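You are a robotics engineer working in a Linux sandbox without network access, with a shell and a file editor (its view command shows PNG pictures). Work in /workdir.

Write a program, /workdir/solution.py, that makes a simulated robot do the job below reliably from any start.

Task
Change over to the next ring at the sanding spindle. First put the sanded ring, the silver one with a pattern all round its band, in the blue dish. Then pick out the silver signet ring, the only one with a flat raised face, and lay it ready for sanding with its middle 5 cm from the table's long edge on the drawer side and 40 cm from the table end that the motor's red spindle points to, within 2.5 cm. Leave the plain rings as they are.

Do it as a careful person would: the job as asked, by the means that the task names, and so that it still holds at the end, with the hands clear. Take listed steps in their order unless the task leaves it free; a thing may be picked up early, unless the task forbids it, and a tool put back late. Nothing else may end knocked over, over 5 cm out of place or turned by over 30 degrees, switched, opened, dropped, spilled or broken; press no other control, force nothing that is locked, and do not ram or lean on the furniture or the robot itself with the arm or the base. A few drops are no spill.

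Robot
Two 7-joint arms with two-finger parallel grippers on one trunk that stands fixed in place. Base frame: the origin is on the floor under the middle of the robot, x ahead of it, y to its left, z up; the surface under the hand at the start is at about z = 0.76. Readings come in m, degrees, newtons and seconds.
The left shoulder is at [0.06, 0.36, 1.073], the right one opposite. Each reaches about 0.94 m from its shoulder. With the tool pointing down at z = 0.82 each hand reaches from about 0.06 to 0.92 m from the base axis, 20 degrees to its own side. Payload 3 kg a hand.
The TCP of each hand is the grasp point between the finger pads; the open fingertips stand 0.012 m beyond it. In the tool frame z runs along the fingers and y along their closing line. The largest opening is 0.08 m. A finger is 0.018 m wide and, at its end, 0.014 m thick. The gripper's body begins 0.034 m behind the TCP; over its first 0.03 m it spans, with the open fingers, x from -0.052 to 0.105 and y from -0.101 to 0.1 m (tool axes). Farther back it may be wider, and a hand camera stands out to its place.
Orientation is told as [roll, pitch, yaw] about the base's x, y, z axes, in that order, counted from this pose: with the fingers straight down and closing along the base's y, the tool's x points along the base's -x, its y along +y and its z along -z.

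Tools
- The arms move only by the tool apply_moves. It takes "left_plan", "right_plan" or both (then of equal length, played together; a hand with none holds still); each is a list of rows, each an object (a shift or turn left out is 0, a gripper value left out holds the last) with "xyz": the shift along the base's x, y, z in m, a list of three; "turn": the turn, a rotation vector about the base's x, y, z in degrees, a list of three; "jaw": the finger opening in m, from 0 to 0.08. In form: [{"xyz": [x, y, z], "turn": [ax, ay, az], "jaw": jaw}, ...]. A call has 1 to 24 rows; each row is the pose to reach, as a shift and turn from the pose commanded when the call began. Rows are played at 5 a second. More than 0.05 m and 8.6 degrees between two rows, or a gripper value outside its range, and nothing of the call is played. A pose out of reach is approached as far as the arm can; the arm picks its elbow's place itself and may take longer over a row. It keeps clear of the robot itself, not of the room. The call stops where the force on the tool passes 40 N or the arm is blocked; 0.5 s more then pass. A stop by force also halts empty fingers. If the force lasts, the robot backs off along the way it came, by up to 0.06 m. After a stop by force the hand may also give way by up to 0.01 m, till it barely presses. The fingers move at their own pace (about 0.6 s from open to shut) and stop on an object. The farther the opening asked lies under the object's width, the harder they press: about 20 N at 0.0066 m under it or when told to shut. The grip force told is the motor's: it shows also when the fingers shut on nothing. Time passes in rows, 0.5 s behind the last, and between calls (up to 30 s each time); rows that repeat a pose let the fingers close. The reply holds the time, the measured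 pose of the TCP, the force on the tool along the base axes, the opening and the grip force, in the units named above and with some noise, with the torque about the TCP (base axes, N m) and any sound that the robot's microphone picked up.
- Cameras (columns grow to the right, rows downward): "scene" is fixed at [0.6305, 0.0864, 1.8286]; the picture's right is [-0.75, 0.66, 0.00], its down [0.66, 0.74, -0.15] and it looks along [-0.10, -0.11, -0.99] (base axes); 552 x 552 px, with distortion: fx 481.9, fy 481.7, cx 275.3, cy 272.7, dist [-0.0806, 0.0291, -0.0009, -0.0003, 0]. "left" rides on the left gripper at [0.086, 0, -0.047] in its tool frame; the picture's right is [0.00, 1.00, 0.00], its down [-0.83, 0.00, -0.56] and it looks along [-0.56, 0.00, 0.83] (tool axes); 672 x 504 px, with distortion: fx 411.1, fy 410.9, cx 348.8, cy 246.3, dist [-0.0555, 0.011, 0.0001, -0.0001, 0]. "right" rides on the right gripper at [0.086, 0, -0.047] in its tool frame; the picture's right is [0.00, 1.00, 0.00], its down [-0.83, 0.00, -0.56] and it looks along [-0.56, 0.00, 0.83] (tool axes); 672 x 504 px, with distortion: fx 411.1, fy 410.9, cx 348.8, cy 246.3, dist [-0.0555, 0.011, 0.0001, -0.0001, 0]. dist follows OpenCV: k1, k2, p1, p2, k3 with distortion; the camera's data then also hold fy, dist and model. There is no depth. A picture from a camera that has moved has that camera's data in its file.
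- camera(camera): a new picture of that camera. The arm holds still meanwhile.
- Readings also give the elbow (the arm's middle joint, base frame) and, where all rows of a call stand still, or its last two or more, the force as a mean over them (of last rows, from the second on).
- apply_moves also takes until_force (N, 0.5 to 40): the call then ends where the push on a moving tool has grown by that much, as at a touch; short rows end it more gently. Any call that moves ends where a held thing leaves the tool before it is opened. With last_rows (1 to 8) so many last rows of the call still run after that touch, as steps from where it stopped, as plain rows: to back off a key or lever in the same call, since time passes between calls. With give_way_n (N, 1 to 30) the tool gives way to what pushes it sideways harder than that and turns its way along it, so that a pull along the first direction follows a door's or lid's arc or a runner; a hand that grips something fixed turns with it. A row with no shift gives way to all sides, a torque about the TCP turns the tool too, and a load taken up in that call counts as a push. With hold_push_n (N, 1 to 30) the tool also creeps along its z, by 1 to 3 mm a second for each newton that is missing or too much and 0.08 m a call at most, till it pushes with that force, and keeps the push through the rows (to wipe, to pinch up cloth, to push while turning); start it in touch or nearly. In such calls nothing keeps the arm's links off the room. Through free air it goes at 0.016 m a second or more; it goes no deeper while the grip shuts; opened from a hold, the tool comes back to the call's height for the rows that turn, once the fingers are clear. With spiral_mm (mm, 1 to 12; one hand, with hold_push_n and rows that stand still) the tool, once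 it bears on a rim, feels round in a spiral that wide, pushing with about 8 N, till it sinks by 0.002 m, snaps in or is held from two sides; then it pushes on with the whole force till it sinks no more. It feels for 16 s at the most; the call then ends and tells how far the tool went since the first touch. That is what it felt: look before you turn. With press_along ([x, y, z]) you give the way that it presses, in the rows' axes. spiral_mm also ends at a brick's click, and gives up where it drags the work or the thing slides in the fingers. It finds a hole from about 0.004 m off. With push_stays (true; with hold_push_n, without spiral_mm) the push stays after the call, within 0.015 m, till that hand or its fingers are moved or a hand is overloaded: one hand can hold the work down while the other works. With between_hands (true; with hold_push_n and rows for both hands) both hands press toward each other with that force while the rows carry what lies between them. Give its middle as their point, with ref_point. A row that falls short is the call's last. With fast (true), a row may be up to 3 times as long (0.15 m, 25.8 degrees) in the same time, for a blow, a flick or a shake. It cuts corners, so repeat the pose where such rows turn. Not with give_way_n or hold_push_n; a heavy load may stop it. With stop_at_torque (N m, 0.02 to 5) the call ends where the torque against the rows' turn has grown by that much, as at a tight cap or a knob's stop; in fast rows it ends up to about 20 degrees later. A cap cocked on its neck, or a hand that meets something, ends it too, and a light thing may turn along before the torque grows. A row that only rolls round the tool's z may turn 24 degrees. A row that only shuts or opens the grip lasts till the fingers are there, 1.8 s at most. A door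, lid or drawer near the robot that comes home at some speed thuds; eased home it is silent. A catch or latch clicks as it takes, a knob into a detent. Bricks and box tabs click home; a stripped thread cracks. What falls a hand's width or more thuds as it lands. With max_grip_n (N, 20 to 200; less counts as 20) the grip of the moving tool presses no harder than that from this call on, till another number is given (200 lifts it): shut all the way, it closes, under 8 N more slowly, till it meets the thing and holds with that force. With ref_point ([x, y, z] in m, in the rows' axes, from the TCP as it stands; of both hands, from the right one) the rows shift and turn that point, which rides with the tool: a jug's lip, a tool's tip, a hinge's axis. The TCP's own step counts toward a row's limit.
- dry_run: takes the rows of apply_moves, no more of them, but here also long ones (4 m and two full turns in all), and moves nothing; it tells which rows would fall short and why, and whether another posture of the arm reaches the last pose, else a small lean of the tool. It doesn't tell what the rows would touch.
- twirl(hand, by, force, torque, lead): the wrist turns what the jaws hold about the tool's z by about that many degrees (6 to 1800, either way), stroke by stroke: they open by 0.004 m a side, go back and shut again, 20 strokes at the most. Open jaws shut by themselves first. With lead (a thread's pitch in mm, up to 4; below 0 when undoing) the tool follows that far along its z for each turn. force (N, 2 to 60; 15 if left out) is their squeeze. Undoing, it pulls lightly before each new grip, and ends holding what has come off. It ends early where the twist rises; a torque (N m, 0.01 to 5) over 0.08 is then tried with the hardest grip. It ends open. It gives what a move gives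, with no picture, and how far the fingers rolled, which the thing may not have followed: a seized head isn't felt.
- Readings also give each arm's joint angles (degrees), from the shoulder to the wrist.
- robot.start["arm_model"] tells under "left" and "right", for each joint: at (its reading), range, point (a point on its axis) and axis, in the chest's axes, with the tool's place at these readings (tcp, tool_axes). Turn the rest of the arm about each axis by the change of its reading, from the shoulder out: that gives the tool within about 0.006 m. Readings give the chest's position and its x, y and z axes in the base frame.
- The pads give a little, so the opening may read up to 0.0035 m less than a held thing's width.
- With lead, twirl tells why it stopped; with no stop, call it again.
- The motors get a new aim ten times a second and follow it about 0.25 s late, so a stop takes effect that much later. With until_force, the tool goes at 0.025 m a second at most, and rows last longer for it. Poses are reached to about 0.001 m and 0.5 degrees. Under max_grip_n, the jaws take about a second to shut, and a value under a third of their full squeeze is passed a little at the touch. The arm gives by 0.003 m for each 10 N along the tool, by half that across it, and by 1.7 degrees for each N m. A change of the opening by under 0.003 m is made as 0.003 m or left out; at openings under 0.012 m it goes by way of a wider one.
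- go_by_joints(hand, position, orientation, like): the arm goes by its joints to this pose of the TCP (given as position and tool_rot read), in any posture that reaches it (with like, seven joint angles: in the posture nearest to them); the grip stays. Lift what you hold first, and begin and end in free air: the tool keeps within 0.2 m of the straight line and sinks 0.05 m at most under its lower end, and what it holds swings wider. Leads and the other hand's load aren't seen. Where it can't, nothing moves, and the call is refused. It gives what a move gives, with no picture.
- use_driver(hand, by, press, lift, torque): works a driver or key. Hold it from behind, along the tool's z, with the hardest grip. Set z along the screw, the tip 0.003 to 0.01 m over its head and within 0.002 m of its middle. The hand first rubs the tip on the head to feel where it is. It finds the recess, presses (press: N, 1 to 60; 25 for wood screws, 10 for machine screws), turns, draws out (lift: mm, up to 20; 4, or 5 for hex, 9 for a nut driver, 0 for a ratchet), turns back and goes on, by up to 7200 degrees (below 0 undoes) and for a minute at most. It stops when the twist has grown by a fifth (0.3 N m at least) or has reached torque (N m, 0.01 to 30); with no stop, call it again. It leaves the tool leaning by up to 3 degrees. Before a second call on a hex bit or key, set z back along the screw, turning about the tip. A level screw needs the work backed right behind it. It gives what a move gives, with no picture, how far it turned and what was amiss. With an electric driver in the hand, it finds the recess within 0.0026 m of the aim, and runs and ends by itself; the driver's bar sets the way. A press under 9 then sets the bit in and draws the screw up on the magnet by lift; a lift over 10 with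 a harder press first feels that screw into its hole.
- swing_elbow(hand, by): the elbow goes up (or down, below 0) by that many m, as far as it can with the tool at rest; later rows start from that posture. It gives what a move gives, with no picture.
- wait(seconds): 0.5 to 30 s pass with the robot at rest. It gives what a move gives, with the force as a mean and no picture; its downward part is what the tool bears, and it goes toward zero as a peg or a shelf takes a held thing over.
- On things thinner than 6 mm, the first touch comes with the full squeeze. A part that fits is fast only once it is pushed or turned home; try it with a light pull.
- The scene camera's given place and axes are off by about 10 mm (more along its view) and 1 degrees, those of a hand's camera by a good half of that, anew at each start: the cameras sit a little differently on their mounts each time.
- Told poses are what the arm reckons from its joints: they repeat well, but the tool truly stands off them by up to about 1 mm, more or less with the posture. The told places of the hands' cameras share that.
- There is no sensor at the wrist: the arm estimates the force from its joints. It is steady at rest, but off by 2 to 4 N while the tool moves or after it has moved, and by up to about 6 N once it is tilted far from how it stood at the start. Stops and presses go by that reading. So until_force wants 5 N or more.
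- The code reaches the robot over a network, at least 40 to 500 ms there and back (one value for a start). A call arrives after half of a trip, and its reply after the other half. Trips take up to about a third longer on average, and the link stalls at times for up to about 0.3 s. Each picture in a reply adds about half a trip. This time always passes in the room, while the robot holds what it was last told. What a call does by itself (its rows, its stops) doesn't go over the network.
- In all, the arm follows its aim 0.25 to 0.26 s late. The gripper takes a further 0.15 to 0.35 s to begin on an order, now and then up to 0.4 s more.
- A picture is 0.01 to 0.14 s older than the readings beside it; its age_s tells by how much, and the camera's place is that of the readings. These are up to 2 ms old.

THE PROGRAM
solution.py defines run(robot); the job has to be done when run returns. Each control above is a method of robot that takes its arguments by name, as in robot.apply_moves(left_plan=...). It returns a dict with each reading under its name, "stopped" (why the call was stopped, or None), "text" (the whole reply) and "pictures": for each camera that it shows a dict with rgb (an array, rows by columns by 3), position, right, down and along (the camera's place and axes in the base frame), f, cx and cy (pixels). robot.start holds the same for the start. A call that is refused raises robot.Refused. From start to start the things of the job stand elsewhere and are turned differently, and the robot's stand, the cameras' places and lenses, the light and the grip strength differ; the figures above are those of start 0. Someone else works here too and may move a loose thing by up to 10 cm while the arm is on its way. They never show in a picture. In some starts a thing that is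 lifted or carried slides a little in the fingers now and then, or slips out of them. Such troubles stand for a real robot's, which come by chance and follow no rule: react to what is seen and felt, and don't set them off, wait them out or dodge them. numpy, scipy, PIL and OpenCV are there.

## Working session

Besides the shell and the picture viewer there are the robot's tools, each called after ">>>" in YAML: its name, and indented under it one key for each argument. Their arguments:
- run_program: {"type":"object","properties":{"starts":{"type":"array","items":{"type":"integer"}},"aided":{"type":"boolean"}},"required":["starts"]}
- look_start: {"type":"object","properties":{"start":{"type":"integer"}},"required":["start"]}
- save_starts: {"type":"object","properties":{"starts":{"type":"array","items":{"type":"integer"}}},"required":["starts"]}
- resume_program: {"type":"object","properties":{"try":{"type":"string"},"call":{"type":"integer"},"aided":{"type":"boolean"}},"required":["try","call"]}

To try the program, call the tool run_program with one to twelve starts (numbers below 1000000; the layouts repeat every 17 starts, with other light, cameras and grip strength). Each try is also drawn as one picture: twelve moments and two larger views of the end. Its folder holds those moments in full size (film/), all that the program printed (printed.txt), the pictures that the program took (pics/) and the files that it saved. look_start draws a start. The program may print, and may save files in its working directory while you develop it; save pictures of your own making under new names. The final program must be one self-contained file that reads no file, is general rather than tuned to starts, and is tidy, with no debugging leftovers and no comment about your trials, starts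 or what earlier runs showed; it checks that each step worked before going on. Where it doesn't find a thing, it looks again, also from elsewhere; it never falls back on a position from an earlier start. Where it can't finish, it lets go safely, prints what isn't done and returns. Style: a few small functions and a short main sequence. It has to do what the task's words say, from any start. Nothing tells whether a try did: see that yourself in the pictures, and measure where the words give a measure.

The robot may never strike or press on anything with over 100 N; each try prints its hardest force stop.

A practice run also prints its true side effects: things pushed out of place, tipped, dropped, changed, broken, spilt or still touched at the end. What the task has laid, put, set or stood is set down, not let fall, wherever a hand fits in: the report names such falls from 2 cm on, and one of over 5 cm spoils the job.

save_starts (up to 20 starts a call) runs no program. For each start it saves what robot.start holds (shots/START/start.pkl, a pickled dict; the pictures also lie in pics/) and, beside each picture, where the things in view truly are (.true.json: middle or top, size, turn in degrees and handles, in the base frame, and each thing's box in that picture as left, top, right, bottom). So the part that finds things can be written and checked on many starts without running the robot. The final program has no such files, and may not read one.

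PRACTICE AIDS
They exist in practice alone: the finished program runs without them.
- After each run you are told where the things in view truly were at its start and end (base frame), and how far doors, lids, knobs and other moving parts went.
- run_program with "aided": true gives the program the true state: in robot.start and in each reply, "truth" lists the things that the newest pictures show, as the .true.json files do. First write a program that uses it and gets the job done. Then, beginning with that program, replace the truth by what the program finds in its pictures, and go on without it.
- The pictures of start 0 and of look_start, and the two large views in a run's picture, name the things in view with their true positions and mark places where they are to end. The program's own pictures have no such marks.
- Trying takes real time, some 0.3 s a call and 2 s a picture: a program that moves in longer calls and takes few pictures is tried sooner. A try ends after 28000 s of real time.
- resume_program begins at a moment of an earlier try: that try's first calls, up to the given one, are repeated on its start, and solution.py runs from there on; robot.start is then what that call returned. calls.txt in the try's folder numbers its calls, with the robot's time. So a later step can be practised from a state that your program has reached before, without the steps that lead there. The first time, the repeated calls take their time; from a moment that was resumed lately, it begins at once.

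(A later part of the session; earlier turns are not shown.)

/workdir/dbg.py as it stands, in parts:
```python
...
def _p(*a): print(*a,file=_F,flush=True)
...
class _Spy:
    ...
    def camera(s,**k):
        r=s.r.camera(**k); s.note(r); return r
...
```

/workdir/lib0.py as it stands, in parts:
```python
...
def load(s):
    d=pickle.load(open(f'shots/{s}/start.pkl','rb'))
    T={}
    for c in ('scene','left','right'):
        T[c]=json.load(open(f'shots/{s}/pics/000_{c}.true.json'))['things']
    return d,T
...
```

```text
truly, at the end (base frame, m): large patterned polished silver ring middle [0.817, -0.282, 0.771], turned -123.0 degrees; dish for sanded rings middle [0.817, -0.283, 0.769], turned -40.0 degrees; mid-size cast silver signet ring middle [0.45, 0.041, 0.765], turned 133.0 degrees; newspaper before the tray top [0.44, 0.1, 0.762], turned -90.0 degrees; mid-size wide plain polished silver ring middle [0.505, 0.059, 0.772], turned -167.0 degrees; mid-size wide plain polished silver ring middle [0.506, 0.047, 0.766], turned 147.0 degrees; mid-size wide plain cast silver ring middle [0.532, 0.037, 0.765], turned -90.0 degrees; paint brush middle [0.515, -0.095, 0.768], turned 6.0 degrees; small narrow plain cast silver ring middle [0.553, 0.096, 0.765], turned -90.0 degrees; small narrow plain cast silver ring middle [0.452, 0.192, 0.764], turned -90.0 degrees; brown wire scrap middle [0.593, 0.109, 0.762], turned -90.0 degrees; upper newspaper sheet middle [0.59, 0.168, 0.761], its own corners [[0.393, 0.335, 0.761], [0.402, -0.009, 0.766], [0.787, 0.0, 0.764], [0.778, 0.345, 0.766]], 100% lying open; sanding spindle middle [0.511, 0.268, 0.845], turned to 0.0 degrees (shut 0.0, open 360.0); lower newspaper sheet middle [0.592, 0.19, 0.76], its own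 corners [[0.395, 0.341, 0.76], [0.419, 0.012, 0.76], [0.788, 0.039, 0.761], [0.764, 0.368, 0.761]], 100% lying open; dust tray middle [0.579, 0.229, 0.783], turned -87.0 degrees; red polishing mop middle [0.685, 0.094, 0.769], turned -90.0 degrees
truly, parts that move: sanding spindle turns from 0 (shut) to 360 (open) degrees: 0 at the start, 0 to 0 on the way, 0 at the end; kitchen scale tare button slides from 0 (shut) to 2 (open) mm: -0 at the start, -0 to -0 on the way, -0 at the end
Done.

start 5008: the program ran to its end; ended at 178 s after 96 calls; force stops 0; side effects: none; picture: runs/012_start5008/film.png
truly, at the start (base frame, m): large patterned polished silver ring middle [0.51, 0.129, 0.767], turned -117.0 degrees; dish for sanded rings middle [0.707, -0.257, 0.769], turned 98.0 degrees; mid-size cast silver signet ring middle [0.647, -0.051, 0.769], turned -140.0 degrees; newspaper before the tray top [0.34, 0.15, 0.762], turned -90.0 degrees; kitchen scale middle [0.44, -0.21, 0.769], turned -94.0 degrees; red polishing mop middle [0.585, 0.144, 0.769], turned -90.0 degrees; sanding spindle middle [0.411, 0.318, 0.845], turned to 0.0 degrees (shut 0.0, open 360.0); upper newspaper sheet middle [0.49, 0.218, 0.761], its own corners [[0.293, 0.385, 0.761], [0.302, 0.041, 0.765], [0.687, 0.05, 0.764], [0.678, 0.395, 0.766]], 100% lying open; large wide plain cast silver ring middle [0.652, -0.083, 0.769], turned -73.0 degrees; lower newspaper sheet middle [0.492, 0.24, 0.76], its own corners [[0.295, 0.391, 0.76], [0.32, 0.062, 0.76], [0.688, 0.089, 0.761], [0.664, 0.418, 0.761]], 100% lying open; dust tray middle [0.479, 0.279, 0.783], turned -87.0 degrees; small narrow plain cast silver ring middle [0.453, 0.146, 0.765], turned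 -90.0 degrees; mid-size wide plain cast silver ring middle [0.432, 0.087, 0.765], turned -90.0 degrees; casting dish middle [0.665, -0.05, 0.769], turned -86.0 degrees; mid-size wide plain polished silver ring middle [0.405, 0.109, 0.772], turned -167.0 degrees; small narrow plain cast silver ring middle [0.646, -0.018, 0.768], turned 153.0 degrees
truly, at the end (base frame, m): large patterned polished silver ring middle [0.708, -0.256, 0.771], turned -163.0 degrees; dish for sanded rings middle [0.707, -0.257, 0.769], turned 98.0 degrees; mid-size cast silver signet ring middle [0.35, 0.091, 0.765], turned 164.0 degrees; newspaper before the tray top [0.34, 0.15, 0.762], turned -90.0 degrees; mid-size wide plain polished silver ring middle [0.405, 0.109, 0.772], turned -167.0 degrees; mid-size wide plain polished silver ring middle [0.406, 0.097, 0.766], turned 147.0 degrees; mid-size wide plain cast silver ring middle [0.432, 0.087, 0.765], turned -90.0 degrees; paint brush middle [0.415, -0.045, 0.768], turned 6.0 degrees; small narrow plain cast silver ring middle [0.453, 0.146, 0.765], turned -90.0 degrees; small narrow plain cast silver ring middle [0.352, 0.242, 0.764], turned -90.0 degrees; brown wire scrap middle [0.493, 0.159, 0.762], turned -90.0 degrees; upper newspaper sheet middle [0.49, 0.218, 0.761], its own corners [[0.293, 0.385, 0.761], [0.302, 0.041, 0.765], [0.687, 0.05, 0.764], [0.678, 0.395, 0.766]], 100% lying open; sanding spindle middle [0.411, 0.318, 0.845], turned to 0.0 degrees (shut 0.0, open 360.0); lower newspaper sheet middle [0.492, 0.24, 0.76], its own corners [[0.295, 0.391, 0.76], [0.32, 0.062, 0.76], [0.688, 0.089, 0.761], [0.664, 0.418, 0.761]], 100% lying open; dust tray middle [0.479, 0.279, 0.783], turned -87.0 degrees; red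 polishing mop middle [0.585, 0.144, 0.769], turned -90.0 degrees
truly, parts that move: sanding spindle turns from 0 (shut) to 360 (open) degrees: 0 at the start, 0 to 0 on the way, 0 at the end; pliers handle turns from 0 (shut) to 35 (open) degrees: 0 at the start, 0 to 0 on the way, 0 at the end; kitchen scale tare button slides from 0 (shut) to 2 (open) mm: -0 at the start, -0 to -0 on the way, -0 at the end
Done.

start 5009: the program ran to its end; ended at 174 s after 98 calls; force stops 0; side effects: none; picture: runs/012_start5009/film.png
truly, at the start (base frame, m): large patterned polished silver ring middle [0.42, 0.15, 0.767], turned -90.0 degrees; dish for sanded rings middle [0.669, -0.235, 0.769], turned -124.0 degrees; mid-size cast silver signet ring middle [0.647, -0.051, 0.769], turned -140.0 degrees; newspaper before the tray top [0.34, 0.15, 0.762], turned -90.0 degrees; sanding spindle middle [0.411, 0.318, 0.845], turned to 0.0 degrees (shut 0.0, open 360.0); dust tray middle [0.479, 0.279, 0.783], turned -87.0 degrees; upper newspaper sheet middle [0.49, 0.218, 0.761], its own corners [[0.293, 0.385, 0.761], [0.302, 0.041, 0.765], [0.687, 0.05, 0.764], [0.678, 0.395, 0.766]], 100% lying open; lower newspaper sheet middle [0.492, 0.24, 0.76], its own corners [[0.295, 0.391, 0.76], [0.32, 0.062, 0.76], [0.688, 0.089, 0.761], [0.664, 0.418, 0.761]], 100% lying open; brown wire scrap middle [0.395, 0.257, 0.765], turned -90.0 degrees; brown wire scrap middle [0.493, 0.159, 0.762], turned -90.0 degrees; small narrow plain cast silver ring middle [0.453, 0.146, 0.765], turned -90.0 degrees; wire scrap middle [0.455, 0.328, 0.765], turned -90.0 degrees; wire scrap middle [0.4, 0.299, 0.765], turned -90.0 degrees; kitchen scale middle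 [0.44, -0.21, 0.769], turned -94.0 degrees; mid-size wide plain polished silver ring middle [0.405, 0.107, 0.772], turned -168.0 degrees; wire scrap middle [0.398, 0.335, 0.765], turned -90.0 degrees
truly, at the end (base frame, m): large patterned polished silver ring middle [0.673, -0.235, 0.771], turned -114.0 degrees; dish for sanded rings middle [0.669, -0.235, 0.769], turned -124.0 degrees; mid-size cast silver signet ring middle [0.348, 0.092, 0.765], turned 125.0 degrees; newspaper before the tray top [0.34, 0.15, 0.762], turned -90.0 degrees; mid-size wide plain polished silver ring middle [0.405, 0.108, 0.772], turned -167.0 degrees; mid-size wide plain polished silver ring middle [0.406, 0.096, 0.766], turned 147.0 degrees; mid-size wide plain cast silver ring middle [0.432, 0.087, 0.765], turned -90.0 degrees; small narrow plain cast silver ring middle [0.453, 0.146, 0.765], turned -90.0 degrees; paint brush middle [0.415, -0.045, 0.768], turned 6.0 degrees; small narrow plain cast silver ring middle [0.352, 0.242, 0.764], turned -90.0 degrees; brown wire scrap middle [0.493, 0.159, 0.762], turned -90.0 degrees; brown wire scrap middle [0.395, 0.257, 0.765], turned -90.0 degrees; upper newspaper sheet middle [0.49, 0.218, 0.761], its own corners [[0.293, 0.385, 0.761], [0.302, 0.041, 0.765], [0.687, 0.05, 0.764], [0.678, 0.395, 0.766]], 100% lying open; sanding spindle middle [0.411, 0.318, 0.845], turned to 0.0 degrees (shut 0.0, open 360.0); lower newspaper sheet middle [0.492, 0.24, 0.76], its own corners [[0.295, 0.391, 0.76], [0.32, 0.062, 0.76], [0.688, 0.089, 0.761], [0.664, 0.418, 0.761]], 100% lying open; wire scrap middle [0.4, 0.299, 0.765], turned -90.0 degrees
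truly, parts that move: sanding spindle turns from 0 (shut) to 360 (open) degrees: 0 at the start, 0 to 0 on the way, 0 at the end; kitchen scale tare button slides from 0 (shut) to 2 (open) mm: -0 at the start, -0 to -0 on the way, -0 at the end
Done.

start 5010: the program ran to its end; ended at 163 s after 98 calls; force stops 0; side effects: none; picture: runs/012_start5010/film.png
truly, at the start (base frame, m): large patterned polished silver ring middle [0.52, 0.2, 0.767], turned -90.0 degrees; dish for sanded rings middle [0.813, -0.182, 0.769], turned 74.0 degrees; mid-size cast silver signet ring middle [0.747, -0.001, 0.769], turned -140.0 degrees; newspaper before the tray top [0.44, 0.2, 0.762], turned -90.0 degrees; sanding spindle middle [0.511, 0.368, 0.845], turned to 0.0 degrees (shut 0.0, open 360.0); dust tray middle [0.579, 0.329, 0.783], turned -87.0 degrees; brown wire scrap middle [0.495, 0.307, 0.765], turned -90.0 degrees; upper newspaper sheet middle [0.59, 0.268, 0.761], its own corners [[0.393, 0.436, 0.761], [0.402, 0.091, 0.765], [0.787, 0.1, 0.764], [0.778, 0.445, 0.766]], 100% lying open; small narrow plain cast silver ring middle [0.553, 0.196, 0.765], turned -90.0 degrees; lower newspaper sheet middle [0.592, 0.29, 0.76], its own corners [[0.395, 0.441, 0.76], [0.419, 0.112, 0.76], [0.788, 0.139, 0.761], [0.764, 0.469, 0.761]], 100% lying open; brown wire scrap middle [0.593, 0.209, 0.762], turned -90.0 degrees; wire scrap middle [0.5, 0.349, 0.765], turned -90.0 degrees; small narrow plain cast silver ring middle [0.452, 0.292, 0.764], turned -90.0 degrees; mid-size wide plain polished silver ring middle [0.505, 0.157, 0.772], turned -168.0 degrees; wire scrap middle [0.555, 0.378, 0.765], turned -90.0 degrees; kitchen scale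 tare button middle [0.45, -0.209, 0.779], slid to -0.0 (shut 0.0, open 0.002)
truly, at the end (base frame, m): large patterned polished silver ring middle [0.814, -0.18, 0.771], turned -115.0 degrees; dish for sanded rings middle [0.813, -0.182, 0.769], turned 74.0 degrees; mid-size cast silver signet ring middle [0.451, 0.143, 0.765], turned 127.0 degrees; newspaper before the tray top [0.44, 0.2, 0.762], turned -90.0 degrees; mid-size wide plain polished silver ring middle [0.505, 0.159, 0.772], turned -167.0 degrees; mid-size wide plain polished silver ring middle [0.506, 0.146, 0.766], turned 147.0 degrees; mid-size wide plain cast silver ring middle [0.532, 0.137, 0.765], turned -90.0 degrees; paint brush middle [0.515, 0.005, 0.768], turned 6.0 degrees; small narrow plain cast silver ring middle [0.553, 0.196, 0.765], turned -90.0 degrees; small narrow plain cast silver ring middle [0.452, 0.292, 0.764], turned -90.0 degrees; brown wire scrap middle [0.593, 0.209, 0.762], turned -90.0 degrees; brown wire scrap middle [0.495, 0.307, 0.765], turned -90.0 degrees; upper newspaper sheet middle [0.59, 0.268, 0.761], its own corners [[0.393, 0.435, 0.761], [0.402, 0.091, 0.765], [0.787, 0.1, 0.764], [0.778, 0.445, 0.766]], 100% lying open; sanding spindle middle [0.511, 0.368, 0.845], turned to 0.0 degrees (shut 0.0, open 360.0); lower newspaper sheet middle [0.592, 0.29, 0.76], its own corners [[0.395, 0.441, 0.76], [0.419, 0.112, 0.76], [0.788, 0.139, 0.761], [0.764, 0.469, 0.761]], 100% lying open; wire scrap middle [0.5, 0.349, 0.765], turned -90.0 degrees
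truly, parts that move: sanding spindle turns from 0 (shut) to 360 (open) degrees: 0 at the start, 0 to 0 on the way, 0 at the end; kitchen scale tare button slides from 0 (shut) to 2 (open) mm: -0 at the start, -0 to -0 on the way, -0 at the end
Done.

start 5011: the program ran to its end; ended at 152 s after 98 calls; force stops 0; side effects: none; picture: runs/012_start5011/film.png
truly, at the start (base frame, m): large patterned polished silver ring middle [0.42, 0.2, 0.767], turned -90.0 degrees; dish for sanded rings middle [0.721, -0.165, 0.769], turned 16.0 degrees; mid-size cast silver signet ring middle [0.647, -0.001, 0.769], turned -140.0 degrees; newspaper before the tray top [0.34, 0.2, 0.762], turned -90.0 degrees; large wide plain cast silver ring middle [0.652, -0.033, 0.769], turned -73.0 degrees; kitchen scale middle [0.44, -0.16, 0.769], turned -94.0 degrees; casting dish middle [0.665, 0.0, 0.769], turned -86.0 degrees; small narrow plain cast silver ring middle [0.646, 0.032, 0.768], turned 153.0 degrees; red polishing mop middle [0.585, 0.194, 0.769], turned -90.0 degrees; dust tray middle [0.479, 0.329, 0.783], turned -87.0 degrees; upper newspaper sheet middle [0.49, 0.268, 0.761], its own corners [[0.293, 0.436, 0.761], [0.302, 0.091, 0.765], [0.687, 0.1, 0.764], [0.678, 0.445, 0.766]], 100% lying open; lower newspaper sheet middle [0.492, 0.29, 0.76], its own corners [[0.295, 0.441, 0.76], [0.319, 0.112, 0.76], [0.688, 0.139, 0.761], [0.664, 0.469, 0.761]], 100% lying open; paint brush middle [0.415, 0.005, 0.768], turned 6.0 degrees; small narrow plain cast silver ring middle [0.453, 0.196, 0.765], turned -90.0 degrees; mid-size wide plain cast silver ring middle [0.432, 0.137, 0.765], turned -90.0 degrees; mid-size wide plain polished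 silver ring middle [0.405, 0.157, 0.772], turned -168.0 degrees
truly, at the end (base frame, m): large patterned polished silver ring middle [0.723, -0.167, 0.771], turned -113.0 degrees; dish for sanded rings middle [0.721, -0.165, 0.769], turned 16.0 degrees; mid-size cast silver signet ring middle [0.35, 0.141, 0.765], turned 127.0 degrees; newspaper before the tray top [0.34, 0.2, 0.762], turned -90.0 degrees; mid-size wide plain polished silver ring middle [0.405, 0.159, 0.772], turned -166.0 degrees; mid-size wide plain polished silver ring middle [0.406, 0.146, 0.766], turned 147.0 degrees; mid-size wide plain cast silver ring middle [0.432, 0.137, 0.765], turned -90.0 degrees; paint brush middle [0.415, 0.005, 0.768], turned 6.0 degrees; small narrow plain cast silver ring middle [0.453, 0.196, 0.765], turned -90.0 degrees; small narrow plain cast silver ring middle [0.352, 0.292, 0.764], turned -90.0 degrees; brown wire scrap middle [0.493, 0.209, 0.762], turned -90.0 degrees; upper newspaper sheet middle [0.49, 0.268, 0.761], its own corners [[0.293, 0.435, 0.761], [0.302, 0.091, 0.765], [0.687, 0.1, 0.764], [0.678, 0.445, 0.766]], 100% lying open; sanding spindle middle [0.411, 0.368, 0.845], turned to 0.0 degrees (shut 0.0, open 360.0); lower newspaper sheet middle [0.492, 0.29, 0.76], its own corners [[0.295, 0.441, 0.76], [0.319, 0.112, 0.76], [0.688, 0.139, 0.761], [0.664, 0.468, 0.761]], 100% lying open; dust tray middle [0.478, 0.329, 0.783], turned -87.0 degrees; red polishing mop middle [0.585, 0.194, 0.769], turned -90.0 degrees
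truly, parts that move: kitchen scale tare button slides from 0 (shut) to 2 (open) mm: -0 at the start, -0 to -0 on the way, -0 at the end; sanding spindle turns from 0 (shut) to 360 (open) degrees: 0 at the start, 0 to 0 on the way, 0 at the end
Done.

start 5012: the program ran to its end; ended at 154 s after 97 calls; force stops 0; side effects: none; picture: runs/012_start5012/film.png
truly, at the start (base frame, m): large patterned polished silver ring middle [0.47, 0.2, 0.767], turned -90.0 degrees; dish for sanded rings middle [0.698, -0.197, 0.769], turned 165.0 degrees; mid-size cast silver signet ring middle [0.697, -0.001, 0.769], turned -140.0 degrees; newspaper before the tray top [0.39, 0.2, 0.762], turned -90.0 degrees; sanding spindle middle [0.461, 0.368, 0.845], turned to 0.0 degrees (shut 0.0, open 360.0); kitchen scale middle [0.49, -0.16, 0.769], turned -94.0 degrees; dust tray middle [0.529, 0.329, 0.783], turned -87.0 degrees; lower newspaper sheet middle [0.542, 0.29, 0.76], its own corners [[0.345, 0.441, 0.76], [0.37, 0.112, 0.76], [0.738, 0.139, 0.761], [0.714, 0.468, 0.761]], 100% lying open; upper newspaper sheet middle [0.54, 0.268, 0.761], its own corners [[0.343, 0.435, 0.761], [0.352, 0.091, 0.765], [0.737, 0.1, 0.764], [0.728, 0.445, 0.766]], 100% lying open; wire scrap middle [0.505, 0.378, 0.765], turned -90.0 degrees; brown wire scrap middle [0.543, 0.209, 0.762], turned -90.0 degrees; small narrow plain cast silver ring middle [0.503, 0.196, 0.765], turned -90.0 degrees; red polishing mop middle [0.635, 0.194, 0.769], turned -90.0 degrees; small narrow plain cast silver ring middle [0.402, 0.292, 0.764], turned -90.0 degrees; mid-size wide plain polished silver ring middle [0.455, 0.157, 0.772], turned -168.0 degrees; mid-size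 wide plain cast silver ring middle [0.482, 0.137, 0.765], turned -90.0 degrees
truly, at the end (base frame, m): large patterned polished silver ring middle [0.699, -0.195, 0.771], turned -112.0 degrees; dish for sanded rings middle [0.698, -0.197, 0.769], turned 165.0 degrees; mid-size cast silver signet ring middle [0.4, 0.143, 0.765], turned 156.0 degrees; newspaper before the tray top [0.39, 0.2, 0.762], turned -90.0 degrees; mid-size wide plain polished silver ring middle [0.455, 0.159, 0.772], turned -166.0 degrees; mid-size wide plain polished silver ring middle [0.456, 0.146, 0.766], turned 147.0 degrees; mid-size wide plain cast silver ring middle [0.482, 0.137, 0.765], turned -90.0 degrees; paint brush middle [0.465, 0.005, 0.768], turned 6.0 degrees; small narrow plain cast silver ring middle [0.503, 0.196, 0.765], turned -90.0 degrees; small narrow plain cast silver ring middle [0.402, 0.292, 0.764], turned -90.0 degrees; brown wire scrap middle [0.543, 0.209, 0.762], turned -90.0 degrees; upper newspaper sheet middle [0.54, 0.268, 0.761], its own corners [[0.343, 0.435, 0.761], [0.352, 0.091, 0.765], [0.737, 0.1, 0.764], [0.728, 0.445, 0.766]], 100% lying open; sanding spindle middle [0.461, 0.368, 0.845], turned to 0.0 degrees (shut 0.0, open 360.0); lower newspaper sheet middle [0.542, 0.29, 0.76], its own corners [[0.345, 0.441, 0.76], [0.37, 0.112, 0.76], [0.738, 0.139, 0.761], [0.714, 0.468, 0.761]], 100% lying open; dust tray middle [0.529, 0.329, 0.783], turned -87.0 degrees; red polishing mop middle [0.635, 0.194, 0.769], turned -90.0 degrees
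truly, parts that move: sanding spindle turns from 0 (shut) to 360 (open) degrees: 0 at the start, 0 to 0 on the way, 0 at the end; kitchen scale tare button slides from 0 (shut) to 2 (open) mm: -0 at the start, -0 to -0 on the way, -0 at the end
Done.
```

```bash
cd /workdir && cat runs/012_start5006/printed.txt; sed -n 38,66p runs/012_start5006/calls.txt | cut -c1-260; ls runs/012_start5006/film; ls runs/012_start5006/pics | grep png | tr '\n' ' '
```

```text
patterned ring: the ring slipped out of the fingers; looking again
Done.
38 70.3 s apply_moves
39 70.6 s camera
40 74.5 s apply_moves
41 76.7 s apply_moves
42 77.0 s camera
43 78.6 s apply_moves
44 79.8 s apply_moves
45 82.2 s apply_moves
46 84.3 s apply_moves
47 86.1 s apply_moves
48 91.0 s apply_moves
49 92.4 s wait
50 94.4 s apply_moves
51 97.0 s apply_moves
52 98.6 s apply_moves
53 98.9 s camera
54 101.5 s apply_moves
55 101.9 s camera
56 104.5 s apply_moves
57 104.8 s camera
58 109.3 s apply_moves
59 109.6 s camera
60 111.0 s apply_moves
61 111.3 s camera
62 112.9 s apply_moves
63 113.2 s camera
64 117.4 s apply_moves
65 117.8 s camera
66 120.1 s apply_moves
00_0s.png
01_12s.png
02_32s.png
03_57s.png
04_68s.png
05_80s.png
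06_92s.png
07_104s.png
08_117s.png
09_143s.png
10_160s.png
11_177s.png
000_left.png 000_right.png 000_scene.png 003_right.png 006_right.png 008_right.png 011_right.png 013_right.png 016_right.png 018_right.png 021_right.png 023_right.png 025_right.png 028_right.png 030_right.png 033_right.png 035_right.png 038_right.png 041_right.png 043_right.png 046_right.png 048_right.png 052_right.png 067_right.png 069_right.png 072_right.png 074_right.png 077_right.png 079_right.png 082_right.png 084_right.png 086_right.png 089_right.png 091_right.png 093_right.png 097_right.png 113_right.png 115_right.png 118_right.png 
```

View /workdir/runs/012_start5006/film.png

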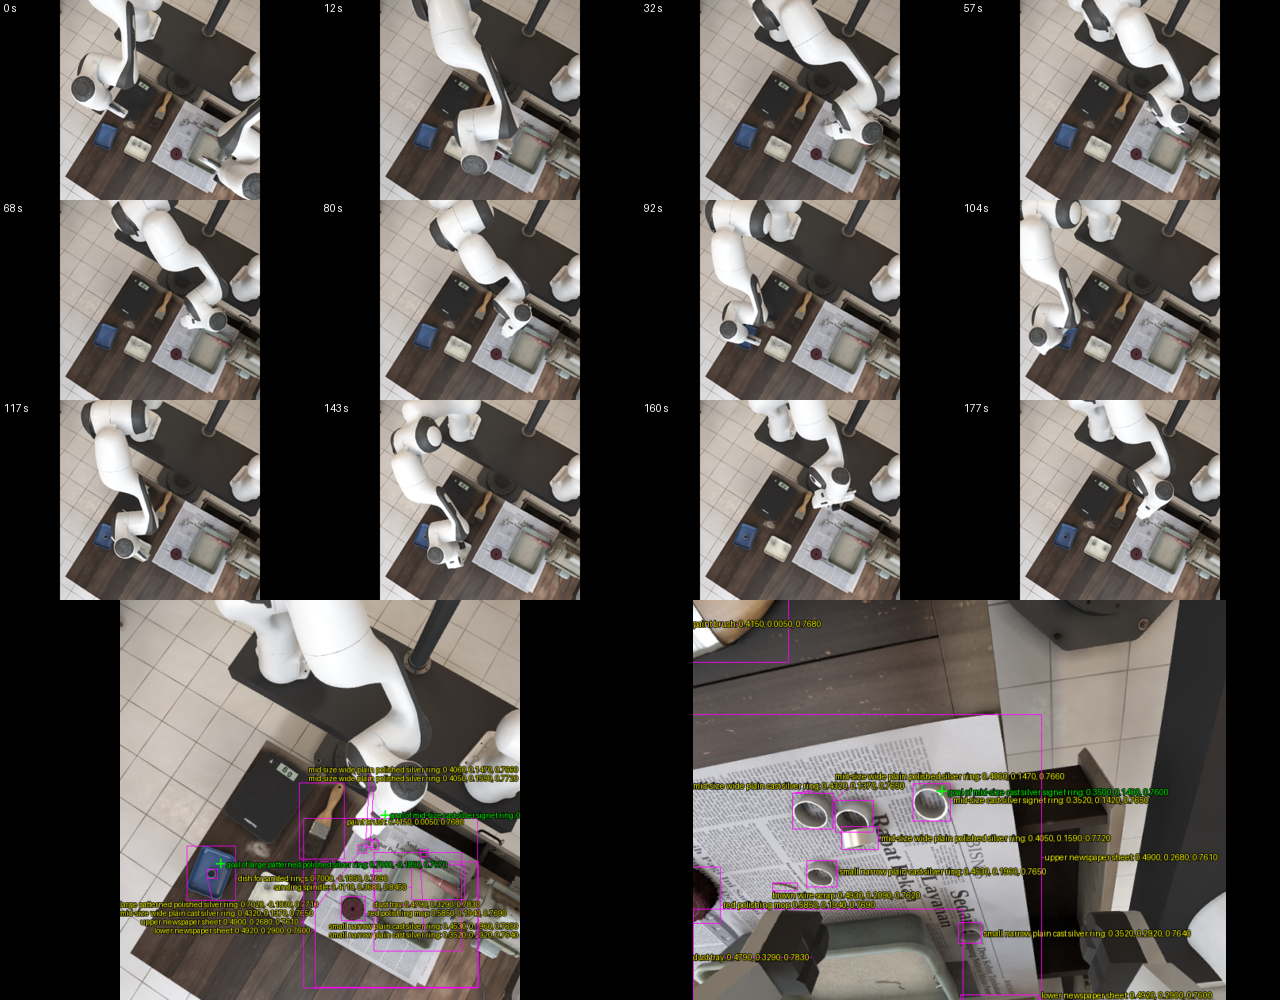

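```bash
cd /workdir && cp solution.py final_v1.py && cat > solution.py <<'E'
def run(robot):
    print(robot.start["text"][:1500])
    for k in range(3):
        r=robot.wait(seconds=0.5); print(r['time'],r['right_position'],r['right_grip_width'],r['right_grasp_force'],r['right_ft_force'])
    r=robot.camera(camera="right")
    print([t for t in r.get('truth',[]) if 'patterned' in t['name']])
E
```

```text
(no output)
```

>>> resume_program:
  try: "runs/012_start5006"
  call: 48
  aided: true

```text
start 5006: the program ran to its end; ended at 96 s after 4 calls; force stops 0; side effects: none; picture: runs/013_start5006/film.png
truly, at the start (base frame, m): large patterned polished silver ring middle [0.385, 0.2, 0.767], turned 44.0 degrees; dish for sanded rings middle [0.7, -0.185, 0.769], turned -169.0 degrees; mid-size cast silver signet ring middle [0.647, -0.001, 0.769], turned -140.0 degrees; newspaper before the tray top [0.34, 0.2, 0.762], turned -90.0 degrees; sanding spindle middle [0.411, 0.368, 0.845], turned to 0.0 degrees (shut 0.0, open 360.0); kitchen scale middle [0.44, -0.16, 0.769], turned -94.0 degrees; dust tray middle [0.479, 0.329, 0.783], turned -87.0 degrees; lower newspaper sheet middle [0.492, 0.29, 0.76], its own corners [[0.295, 0.441, 0.76], [0.32, 0.112, 0.76], [0.688, 0.139, 0.761], [0.664, 0.468, 0.761]], 100% lying open; upper newspaper sheet middle [0.49, 0.268, 0.761], its own corners [[0.293, 0.435, 0.761], [0.302, 0.091, 0.765], [0.687, 0.1, 0.764], [0.678, 0.445, 0.766]], 100% lying open; wire scrap middle [0.455, 0.378, 0.765], turned -90.0 degrees; brown wire scrap middle [0.493, 0.209, 0.762], turned -90.0 degrees; large wide plain cast silver ring middle [0.652, -0.033, 0.769], turned -73.0 degrees; red polishing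 mop middle [0.585, 0.194, 0.769], turned -90.0 degrees; small narrow plain cast silver ring middle [0.453, 0.196, 0.765], turned -90.0 degrees; small narrow plain cast silver ring middle [0.352, 0.292, 0.764], turned -90.0 degrees; paint brush middle [0.415, 0.005, 0.768], turned 6.0 degrees
truly, at the end (base frame, m): large patterned polished silver ring middle [0.702, -0.183, 0.771], turned -22.0 degrees; dish for sanded rings middle [0.7, -0.185, 0.769], turned -169.0 degrees; mid-size cast silver signet ring middle [0.647, -0.001, 0.769], turned -140.0 degrees; newspaper before the tray top [0.34, 0.2, 0.762], turned -90.0 degrees; large wide plain cast silver ring middle [0.652, -0.033, 0.769], turned -73.0 degrees; casting dish middle [0.665, 0.0, 0.769], turned -86.0 degrees; small narrow plain cast silver ring middle [0.646, 0.032, 0.768], turned 153.0 degrees; kitchen scale middle [0.44, -0.16, 0.769], turned -94.0 degrees; paint brush middle [0.415, 0.005, 0.768], turned 6.0 degrees; kitchen scale tare button middle [0.35, -0.209, 0.779], slid to -0.0 (shut 0.0, open 0.002); sanding spindle middle [0.411, 0.368, 0.845], turned to 0.0 degrees (shut 0.0, open 360.0); red polishing mop middle [0.585, 0.194, 0.769], turned -90.0 degrees; mid-size wide plain cast silver ring middle [0.432, 0.137, 0.765], turned -90.0 degrees; polishing compound bar middle [0.541, 0.728, 0.768], turned -83.0 degrees; wire scrap middle [0.455, 0.378, 0.765], turned -90.0 degrees; mid-size wide plain polished silver ring middle [0.406, 0.147, 0.766], turned 147.0 degrees
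truly, parts that move: sanding spindle turns from 0 (shut) to 360 (open) degrees: 0 at the start, 0 to 0 on the way, 0 at the end; kitchen scale tare button slides from 0 (shut) to 2 (open) mm: -0 at the start, -0 to -0 on the way, -0 at the end
time: 91.0
left_position: [0.4006, 0.5792, 1.1498]
left_tool_rot: [0.0, 0.0, -0.1]
left_ft_force: [-0.4, -1.1, 1.1]
left_ft_torque: [0.11, -0.06, 0.08]
left_grip_width: 0.0801
left_grasp_force: 0.0
left_joint angles: [-12.9, -29.2, -16.7, 134.8, -8.4, 73.5, -25.3]
left_elbow: [-0.028, 0.364, 1.3868]
right_position: [0.6998, -0.1847, 0.8097]
right_tool_rot: [-0.1, -7.2, 10.1]
right_ft_force: [1.1, 0.0, 0.1]
right_ft_torque: [-0.06, 0.11, 0.04]
right_grip_width: 0.0
right_grasp_force: 18.1
right_joint angles: [8.1, 38.7, 7.3, 106.1, -10.8, 28.7, 12.7]
right_elbow: [0.3168, -0.3127, 1.2694]
right joints allow a turn about the tool's z of: [140.0, -250.0]
chest position: [0.0001, -0.0002, 1.0731]
chest axes: [[1.0, -0.0001, -0.0001], [0.0001, 1.0, 0.0], [0.0001, 0.0, 1.0]]
stopped in row 21 (right hand): the held thing left the tool; the commanded pose is now the measured one
92.3 [0.6997, -0.1847, 0.8097] 0.0 18.6 [1.4, 0.3, -0.1]
93.7 [0.6997, -0.1847, 0.8097] 0.0 18.8 [1.0, 0.4, 0.0]
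95.0 [0.6997, -0.1847, 0.8097] 0.0 18.4 [1.0, 0.0, 0.1]
[{'name': 'large patterned polished silver ring', 'centre': [0.702, -0.183, 0.771], 'size': [0.024, 0.024, 0.014], 'yaw': -22.0, 'tilt': 0, 'foot_top_z': [0.764, 0.777]}]
```

```bash
cd /workdir && cat > audit.py <<'E'


# ======== audit (development only): how far other things moved ========
_unaudited=run
def _things(r): return [t for t in r.get('truth') or [] if 'centre' in t]
def run(robot):
    first=_things(robot.start)
    _unaudited(robot)
    import pickle
    V,_=pickle.load(open('views.pkl','rb'))
    for v in V[:17]:
        for t in _things({'truth':v[4]}):
            if not any(t['name']==u['name'] and np.linalg.norm(np.subtract(t['centre'],u['centre']))<0.008 for u in first): first.append(t)
    last=_things(robot.camera(camera='scene'))+_things(robot.camera(camera='right'))
    seen=set()
    for t in last:
        same=[u for u in first if u['name']==t['name']]
        key=(t['name'],tuple(t['centre']))
        if not same or key in seen: continue
        seen.add(key)
        u=min(same,key=lambda u:np.linalg.norm(np.subtract(t['centre'],u['centre'])))
        d=np.linalg.norm(np.subtract(t['centre'],u['centre'])); a=abs((t.get('yaw',0)-u.get('yaw',0)+180)%360-180); b=abs(t.get('tilt',0)-u.get('tilt',0))
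        if (d>0.0025 or a>4 or b>4) and 'patterned' not in t['name'] and 'signet' not in t['name']: _p('AUDIT',t['name'],u['centre'],'moved %.1f mm yaw %.0f tilt %.0f'%(d*1e3,a,b))
    _p('AUDIT saw',sum('plain' in k[0] for k in seen),'plain rings')
E
cat main.py dbg.py audit.py > solution.py
cat > sumry.sh <<'E'
#!/bin/bash
for d in runs/$1_*; do echo "== $d $(wc -l < $d/calls.txt) calls: $(tr '\n' '|' < $d/printed.txt)"; grep -E "AUDIT|RAISES|FAULT" $d/log.txt; grep gaps $d/log.txt | awk '{printf "%s ", $0}' | sed 's/  */ /g'; echo; grep -E "TRUTH.*(patterned|signet|dish)" $d/log.txt | tail -n +5 | awk '{$1=""; print}' | sed 's/large patterned polished silver ring/P/; s/mid-size cast silver signet ring/S/' | tr '\n' ';'; echo; done
E
chmod +x sumry.sh; diff <(awk '{print $4}' runs/012_start5002/calls.txt | uniq -c) <(awk '{print $4}' runs/012_start5004/calls.txt| uniq -c) | head -30
```

```text
35c35
<       7 apply_moves
---
>       6 apply_moves
40,45d39
<       1 camera
<       1 apply_moves
<       1 camera
<       1 apply_moves
<       1 camera
<       1 apply_moves
```

>>> run_program:
  starts: [401,402,403,404,405,406,407,408,409,410,411,412]
  aided: true

```text
start 401: the program ran to its end; ended at 165 s after 97 calls; force stops 0; side effects: none; picture: runs/014_start401/film.png
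truly, at the start (base frame, m): large patterned polished silver ring middle [0.51, 0.129, 0.767], turned -117.0 degrees; dish for sanded rings middle [0.707, -0.257, 0.769], turned 98.0 degrees; mid-size cast silver signet ring middle [0.647, -0.051, 0.769], turned -140.0 degrees; newspaper before the tray top [0.34, 0.15, 0.762], turned -90.0 degrees; kitchen scale middle [0.44, -0.21, 0.769], turned -94.0 degrees; sanding spindle middle [0.411, 0.318, 0.845], turned to 0.0 degrees (shut 0.0, open 360.0); red polishing mop middle [0.585, 0.144, 0.769], turned -90.0 degrees; upper newspaper sheet middle [0.49, 0.218, 0.761], its own corners [[0.293, 0.385, 0.761], [0.302, 0.041, 0.765], [0.687, 0.05, 0.764], [0.678, 0.395, 0.766]], 100% lying open; dust tray middle [0.479, 0.279, 0.783], turned -87.0 degrees; lower newspaper sheet middle [0.492, 0.24, 0.76], its own corners [[0.295, 0.391, 0.76], [0.32, 0.062, 0.76], [0.688, 0.089, 0.761], [0.664, 0.418, 0.761]], 100% lying open; brown wire scrap middle [0.493, 0.159, 0.762], turned -90.0 degrees; small narrow plain cast silver ring middle [0.453, 0.146, 0.765], turned -90.0 degrees; mid-size wide plain polished silver ring middle [0.405, 0.109, 0.772], turned -167.0 degrees; mid-size wide plain cast silver ring middle [0.432, 0.087, 0.765], turned -90.0 degrees; mid-size wide plain polished silver ring middle [0.406, 0.097, 0.766], turned 147.0 degrees; small narrow plain cast silver ring middle [0.352, 0.242, 0.764], turned -90.0 degrees
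truly, at the end (base frame, m): large patterned polished silver ring middle [0.707, -0.256, 0.771], turned 160.0 degrees; dish for sanded rings middle [0.707, -0.257, 0.769], turned 98.0 degrees; mid-size cast silver signet ring middle [0.35, 0.091, 0.765], turned 128.0 degrees; newspaper before the tray top [0.34, 0.15, 0.762], turned -90.0 degrees; mid-size wide plain polished silver ring middle [0.405, 0.109, 0.772], turned -167.0 degrees; mid-size wide plain polished silver ring middle [0.406, 0.097, 0.766], turned 147.0 degrees; mid-size wide plain cast silver ring middle [0.432, 0.087, 0.765], turned -90.0 degrees; paint brush middle [0.415, -0.045, 0.768], turned 6.0 degrees; small narrow plain cast silver ring middle [0.453, 0.146, 0.765], turned -90.0 degrees; small narrow plain cast silver ring middle [0.352, 0.242, 0.764], turned -90.0 degrees; brown wire scrap middle [0.493, 0.159, 0.762], turned -90.0 degrees; upper newspaper sheet middle [0.49, 0.218, 0.761], its own corners [[0.293, 0.385, 0.761], [0.302, 0.041, 0.765], [0.687, 0.05, 0.764], [0.678, 0.395, 0.766]], 100% lying open; sanding spindle middle [0.411, 0.318, 0.845], turned to 0.0 degrees (shut 0.0, open 360.0); lower newspaper sheet middle [0.492, 0.24, 0.76], its own corners [[0.295, 0.391, 0.76], [0.32, 0.062, 0.76], [0.688, 0.089, 0.761], [0.664, 0.418, 0.761]], 100% lying open; dust tray middle [0.479, 0.279, 0.783], turned -87.0 degrees; red polishing mop middle [0.585, 0.144, 0.769], turned -90.0 degrees
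truly, parts that move: sanding spindle turns from 0 (shut) to 360 (open) degrees: 0 at the start, 0 to 0 on the way, 0 at the end; kitchen scale tare button slides from 0 (shut) to 2 (open) mm: -0 at the start, -0 to -0 on the way, -0 at the end
Done.

start 402: the program ran to its end; ended at 194 s after 104 calls; force stops 0; side effects: none; picture: runs/014_start402/film.png
truly, at the start (base frame, m): large patterned polished silver ring middle [0.42, 0.15, 0.767], turned -90.0 degrees; dish for sanded rings middle [0.669, -0.235, 0.769], turned -124.0 degrees; mid-size cast silver signet ring middle [0.647, -0.051, 0.769], turned -140.0 degrees; newspaper before the tray top [0.34, 0.15, 0.762], turned -90.0 degrees; sanding spindle middle [0.411, 0.318, 0.845], turned to 0.0 degrees (shut 0.0, open 360.0); red polishing mop middle [0.585, 0.144, 0.769], turned -90.0 degrees; brown wire scrap middle [0.493, 0.159, 0.762], turned -90.0 degrees; small narrow plain cast silver ring middle [0.453, 0.146, 0.765], turned -90.0 degrees; upper newspaper sheet middle [0.49, 0.218, 0.761], its own corners [[0.293, 0.385, 0.761], [0.302, 0.041, 0.765], [0.687, 0.05, 0.764], [0.678, 0.395, 0.766]], 100% lying open; lower newspaper sheet middle [0.492, 0.24, 0.76], its own corners [[0.295, 0.391, 0.76], [0.32, 0.062, 0.76], [0.688, 0.089, 0.761], [0.664, 0.418, 0.761]], 100% lying open; dust tray middle [0.479, 0.279, 0.783], turned -87.0 degrees; large wide plain cast silver ring middle [0.652, -0.083, 0.769], turned -73.0 degrees; mid-size wide plain polished silver ring middle [0.405, 0.107, 0.772], turned -168.0 degrees; mid-size wide plain cast silver ring middle [0.432, 0.087, 0.765], turned -90.0 degrees; kitchen scale middle [0.44, -0.21, 0.769],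 turned -94.0 degrees; mid-size wide plain polished silver ring middle [0.406, 0.093, 0.766], turned 148.0 degrees
truly, at the end (base frame, m): large patterned polished silver ring middle [0.67, -0.233, 0.771], turned -120.0 degrees; dish for sanded rings middle [0.669, -0.235, 0.769], turned -124.0 degrees; mid-size cast silver signet ring middle [0.351, 0.092, 0.765], turned 136.0 degrees; newspaper before the tray top [0.34, 0.15, 0.762], turned -90.0 degrees; mid-size wide plain polished silver ring middle [0.405, 0.108, 0.772], turned -167.0 degrees; mid-size wide plain polished silver ring middle [0.407, 0.095, 0.766], turned 147.0 degrees; mid-size wide plain cast silver ring middle [0.432, 0.087, 0.765], turned -90.0 degrees; small narrow plain cast silver ring middle [0.453, 0.146, 0.765], turned -90.0 degrees; paint brush middle [0.415, -0.045, 0.768], turned 6.0 degrees; small narrow plain cast silver ring middle [0.352, 0.242, 0.764], turned -90.0 degrees; brown wire scrap middle [0.493, 0.159, 0.762], turned -90.0 degrees; upper newspaper sheet middle [0.49, 0.218, 0.761], its own corners [[0.293, 0.385, 0.761], [0.302, 0.041, 0.766], [0.687, 0.05, 0.764], [0.678, 0.395, 0.766]], 100% lying open; sanding spindle middle [0.411, 0.318, 0.845], turned to 0.0 degrees (shut 0.0, open 360.0); lower newspaper sheet middle [0.492, 0.24, 0.76], its own corners [[0.295, 0.391, 0.76], [0.32, 0.062, 0.76], [0.688, 0.089, 0.761], [0.664, 0.418, 0.761]], 100% lying open; wire scrap middle [0.4, 0.299, 0.765], turned -90.0 degrees; dust tray middle [0.479, 0.279, 0.783], turned -87.0 degrees
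truly, parts that move: sanding spindle turns from 0 (shut) to 360 (open) degrees: 0 at the start, 0 to 0 on the way, 0 at the end; kitchen scale tare button slides from 0 (shut) to 2 (open) mm: -0 at the start, -0 to -0 on the way, -0 at the end
Done.

start 403: the program ran to its end; ended at 174 s after 98 calls; force stops 0; side effects: none; picture: runs/014_start403/film.png
truly, at the start (base frame, m): large patterned polished silver ring middle [0.52, 0.2, 0.767], turned -90.0 degrees; dish for sanded rings middle [0.813, -0.182, 0.769], turned 74.0 degrees; mid-size cast silver signet ring middle [0.747, -0.001, 0.769], turned -140.0 degrees; newspaper before the tray top [0.44, 0.2, 0.762], turned -90.0 degrees; sanding spindle middle [0.511, 0.368, 0.845], turned to 0.0 degrees (shut 0.0, open 360.0); kitchen scale middle [0.54, -0.16, 0.769], turned -94.0 degrees; small narrow plain cast silver ring middle [0.452, 0.292, 0.764], turned -90.0 degrees; brown wire scrap middle [0.495, 0.307, 0.765], turned -90.0 degrees; wire scrap middle [0.5, 0.348, 0.765], turned -90.0 degrees; mid-size wide plain polished silver ring middle [0.505, 0.157, 0.772], turned -168.0 degrees; dust tray middle [0.579, 0.329, 0.783], turned -87.0 degrees; wire scrap middle [0.498, 0.385, 0.765], turned -90.0 degrees; small narrow plain cast silver ring middle [0.553, 0.196, 0.765], turned -90.0 degrees; mid-size wide plain polished silver ring middle [0.506, 0.143, 0.766], turned 148.0 degrees; upper newspaper sheet middle [0.59, 0.268, 0.761], its own corners [[0.393, 0.435, 0.761], [0.402, 0.091, 0.765], [0.787, 0.1, 0.764], [0.778, 0.445, 0.766]], 100% lying open; lower newspaper sheet middle [0.592, 0.29, 0.76], its own corners [[0.395, 0.441, 0.76], [0.42, 0.112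, 0.76], [0.788, 0.139, 0.761], [0.764, 0.468, 0.761]], 100% lying open
truly, at the end (base frame, m): large patterned polished silver ring middle [0.817, -0.181, 0.771], turned 135.0 degrees; dish for sanded rings middle [0.813, -0.182, 0.769], turned 74.0 degrees; mid-size cast silver signet ring middle [0.451, 0.141, 0.765], turned 131.0 degrees; newspaper before the tray top [0.44, 0.2, 0.762], turned -90.0 degrees; mid-size wide plain polished silver ring middle [0.505, 0.159, 0.772], turned -166.0 degrees; mid-size wide plain polished silver ring middle [0.506, 0.146, 0.766], turned 147.0 degrees; mid-size wide plain cast silver ring middle [0.532, 0.137, 0.765], turned -90.0 degrees; small narrow plain cast silver ring middle [0.553, 0.196, 0.765], turned -90.0 degrees; paint brush middle [0.515, 0.005, 0.768], turned 6.0 degrees; small narrow plain cast silver ring middle [0.452, 0.292, 0.764], turned -90.0 degrees; brown wire scrap middle [0.593, 0.209, 0.762], turned -90.0 degrees; brown wire scrap middle [0.495, 0.307, 0.765], turned -90.0 degrees; upper newspaper sheet middle [0.59, 0.268, 0.761], its own corners [[0.393, 0.435, 0.761], [0.402, 0.091, 0.766], [0.787, 0.1, 0.764], [0.778, 0.445, 0.766]], 100% lying open; sanding spindle middle [0.511, 0.368, 0.845], turned to 0.0 degrees (shut 0.0, open 360.0); lower newspaper sheet middle [0.592, 0.29, 0.76], its own corners [[0.395, 0.441, 0.76], [0.42, 0.112, 0.76], [0.788, 0.139, 0.761], [0.764, 0.468, 0.761]], 100% lying open; wire scrap middle [0.5, 0.348, 0.765], turned -90.0 degrees
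truly, parts that move: sanding spindle turns from 0 (shut) to 360 (open) degrees: 0 at the start, 0 to 0 on the way, 0 at the end; lock bolt slides from 0 (shut) to 14 (open) mm: -0 at the start, -0 to -0 on the way, -0 at the end; kitchen scale tare button slides from 0 (shut) to 2 (open) mm: -0 at the start, -0 to -0 on the way, -0 at the end
Done.

start 404: the program ran to its end; ended at 178 s after 103 calls; force stops 0; side effects: none; picture: runs/014_start404/film.png
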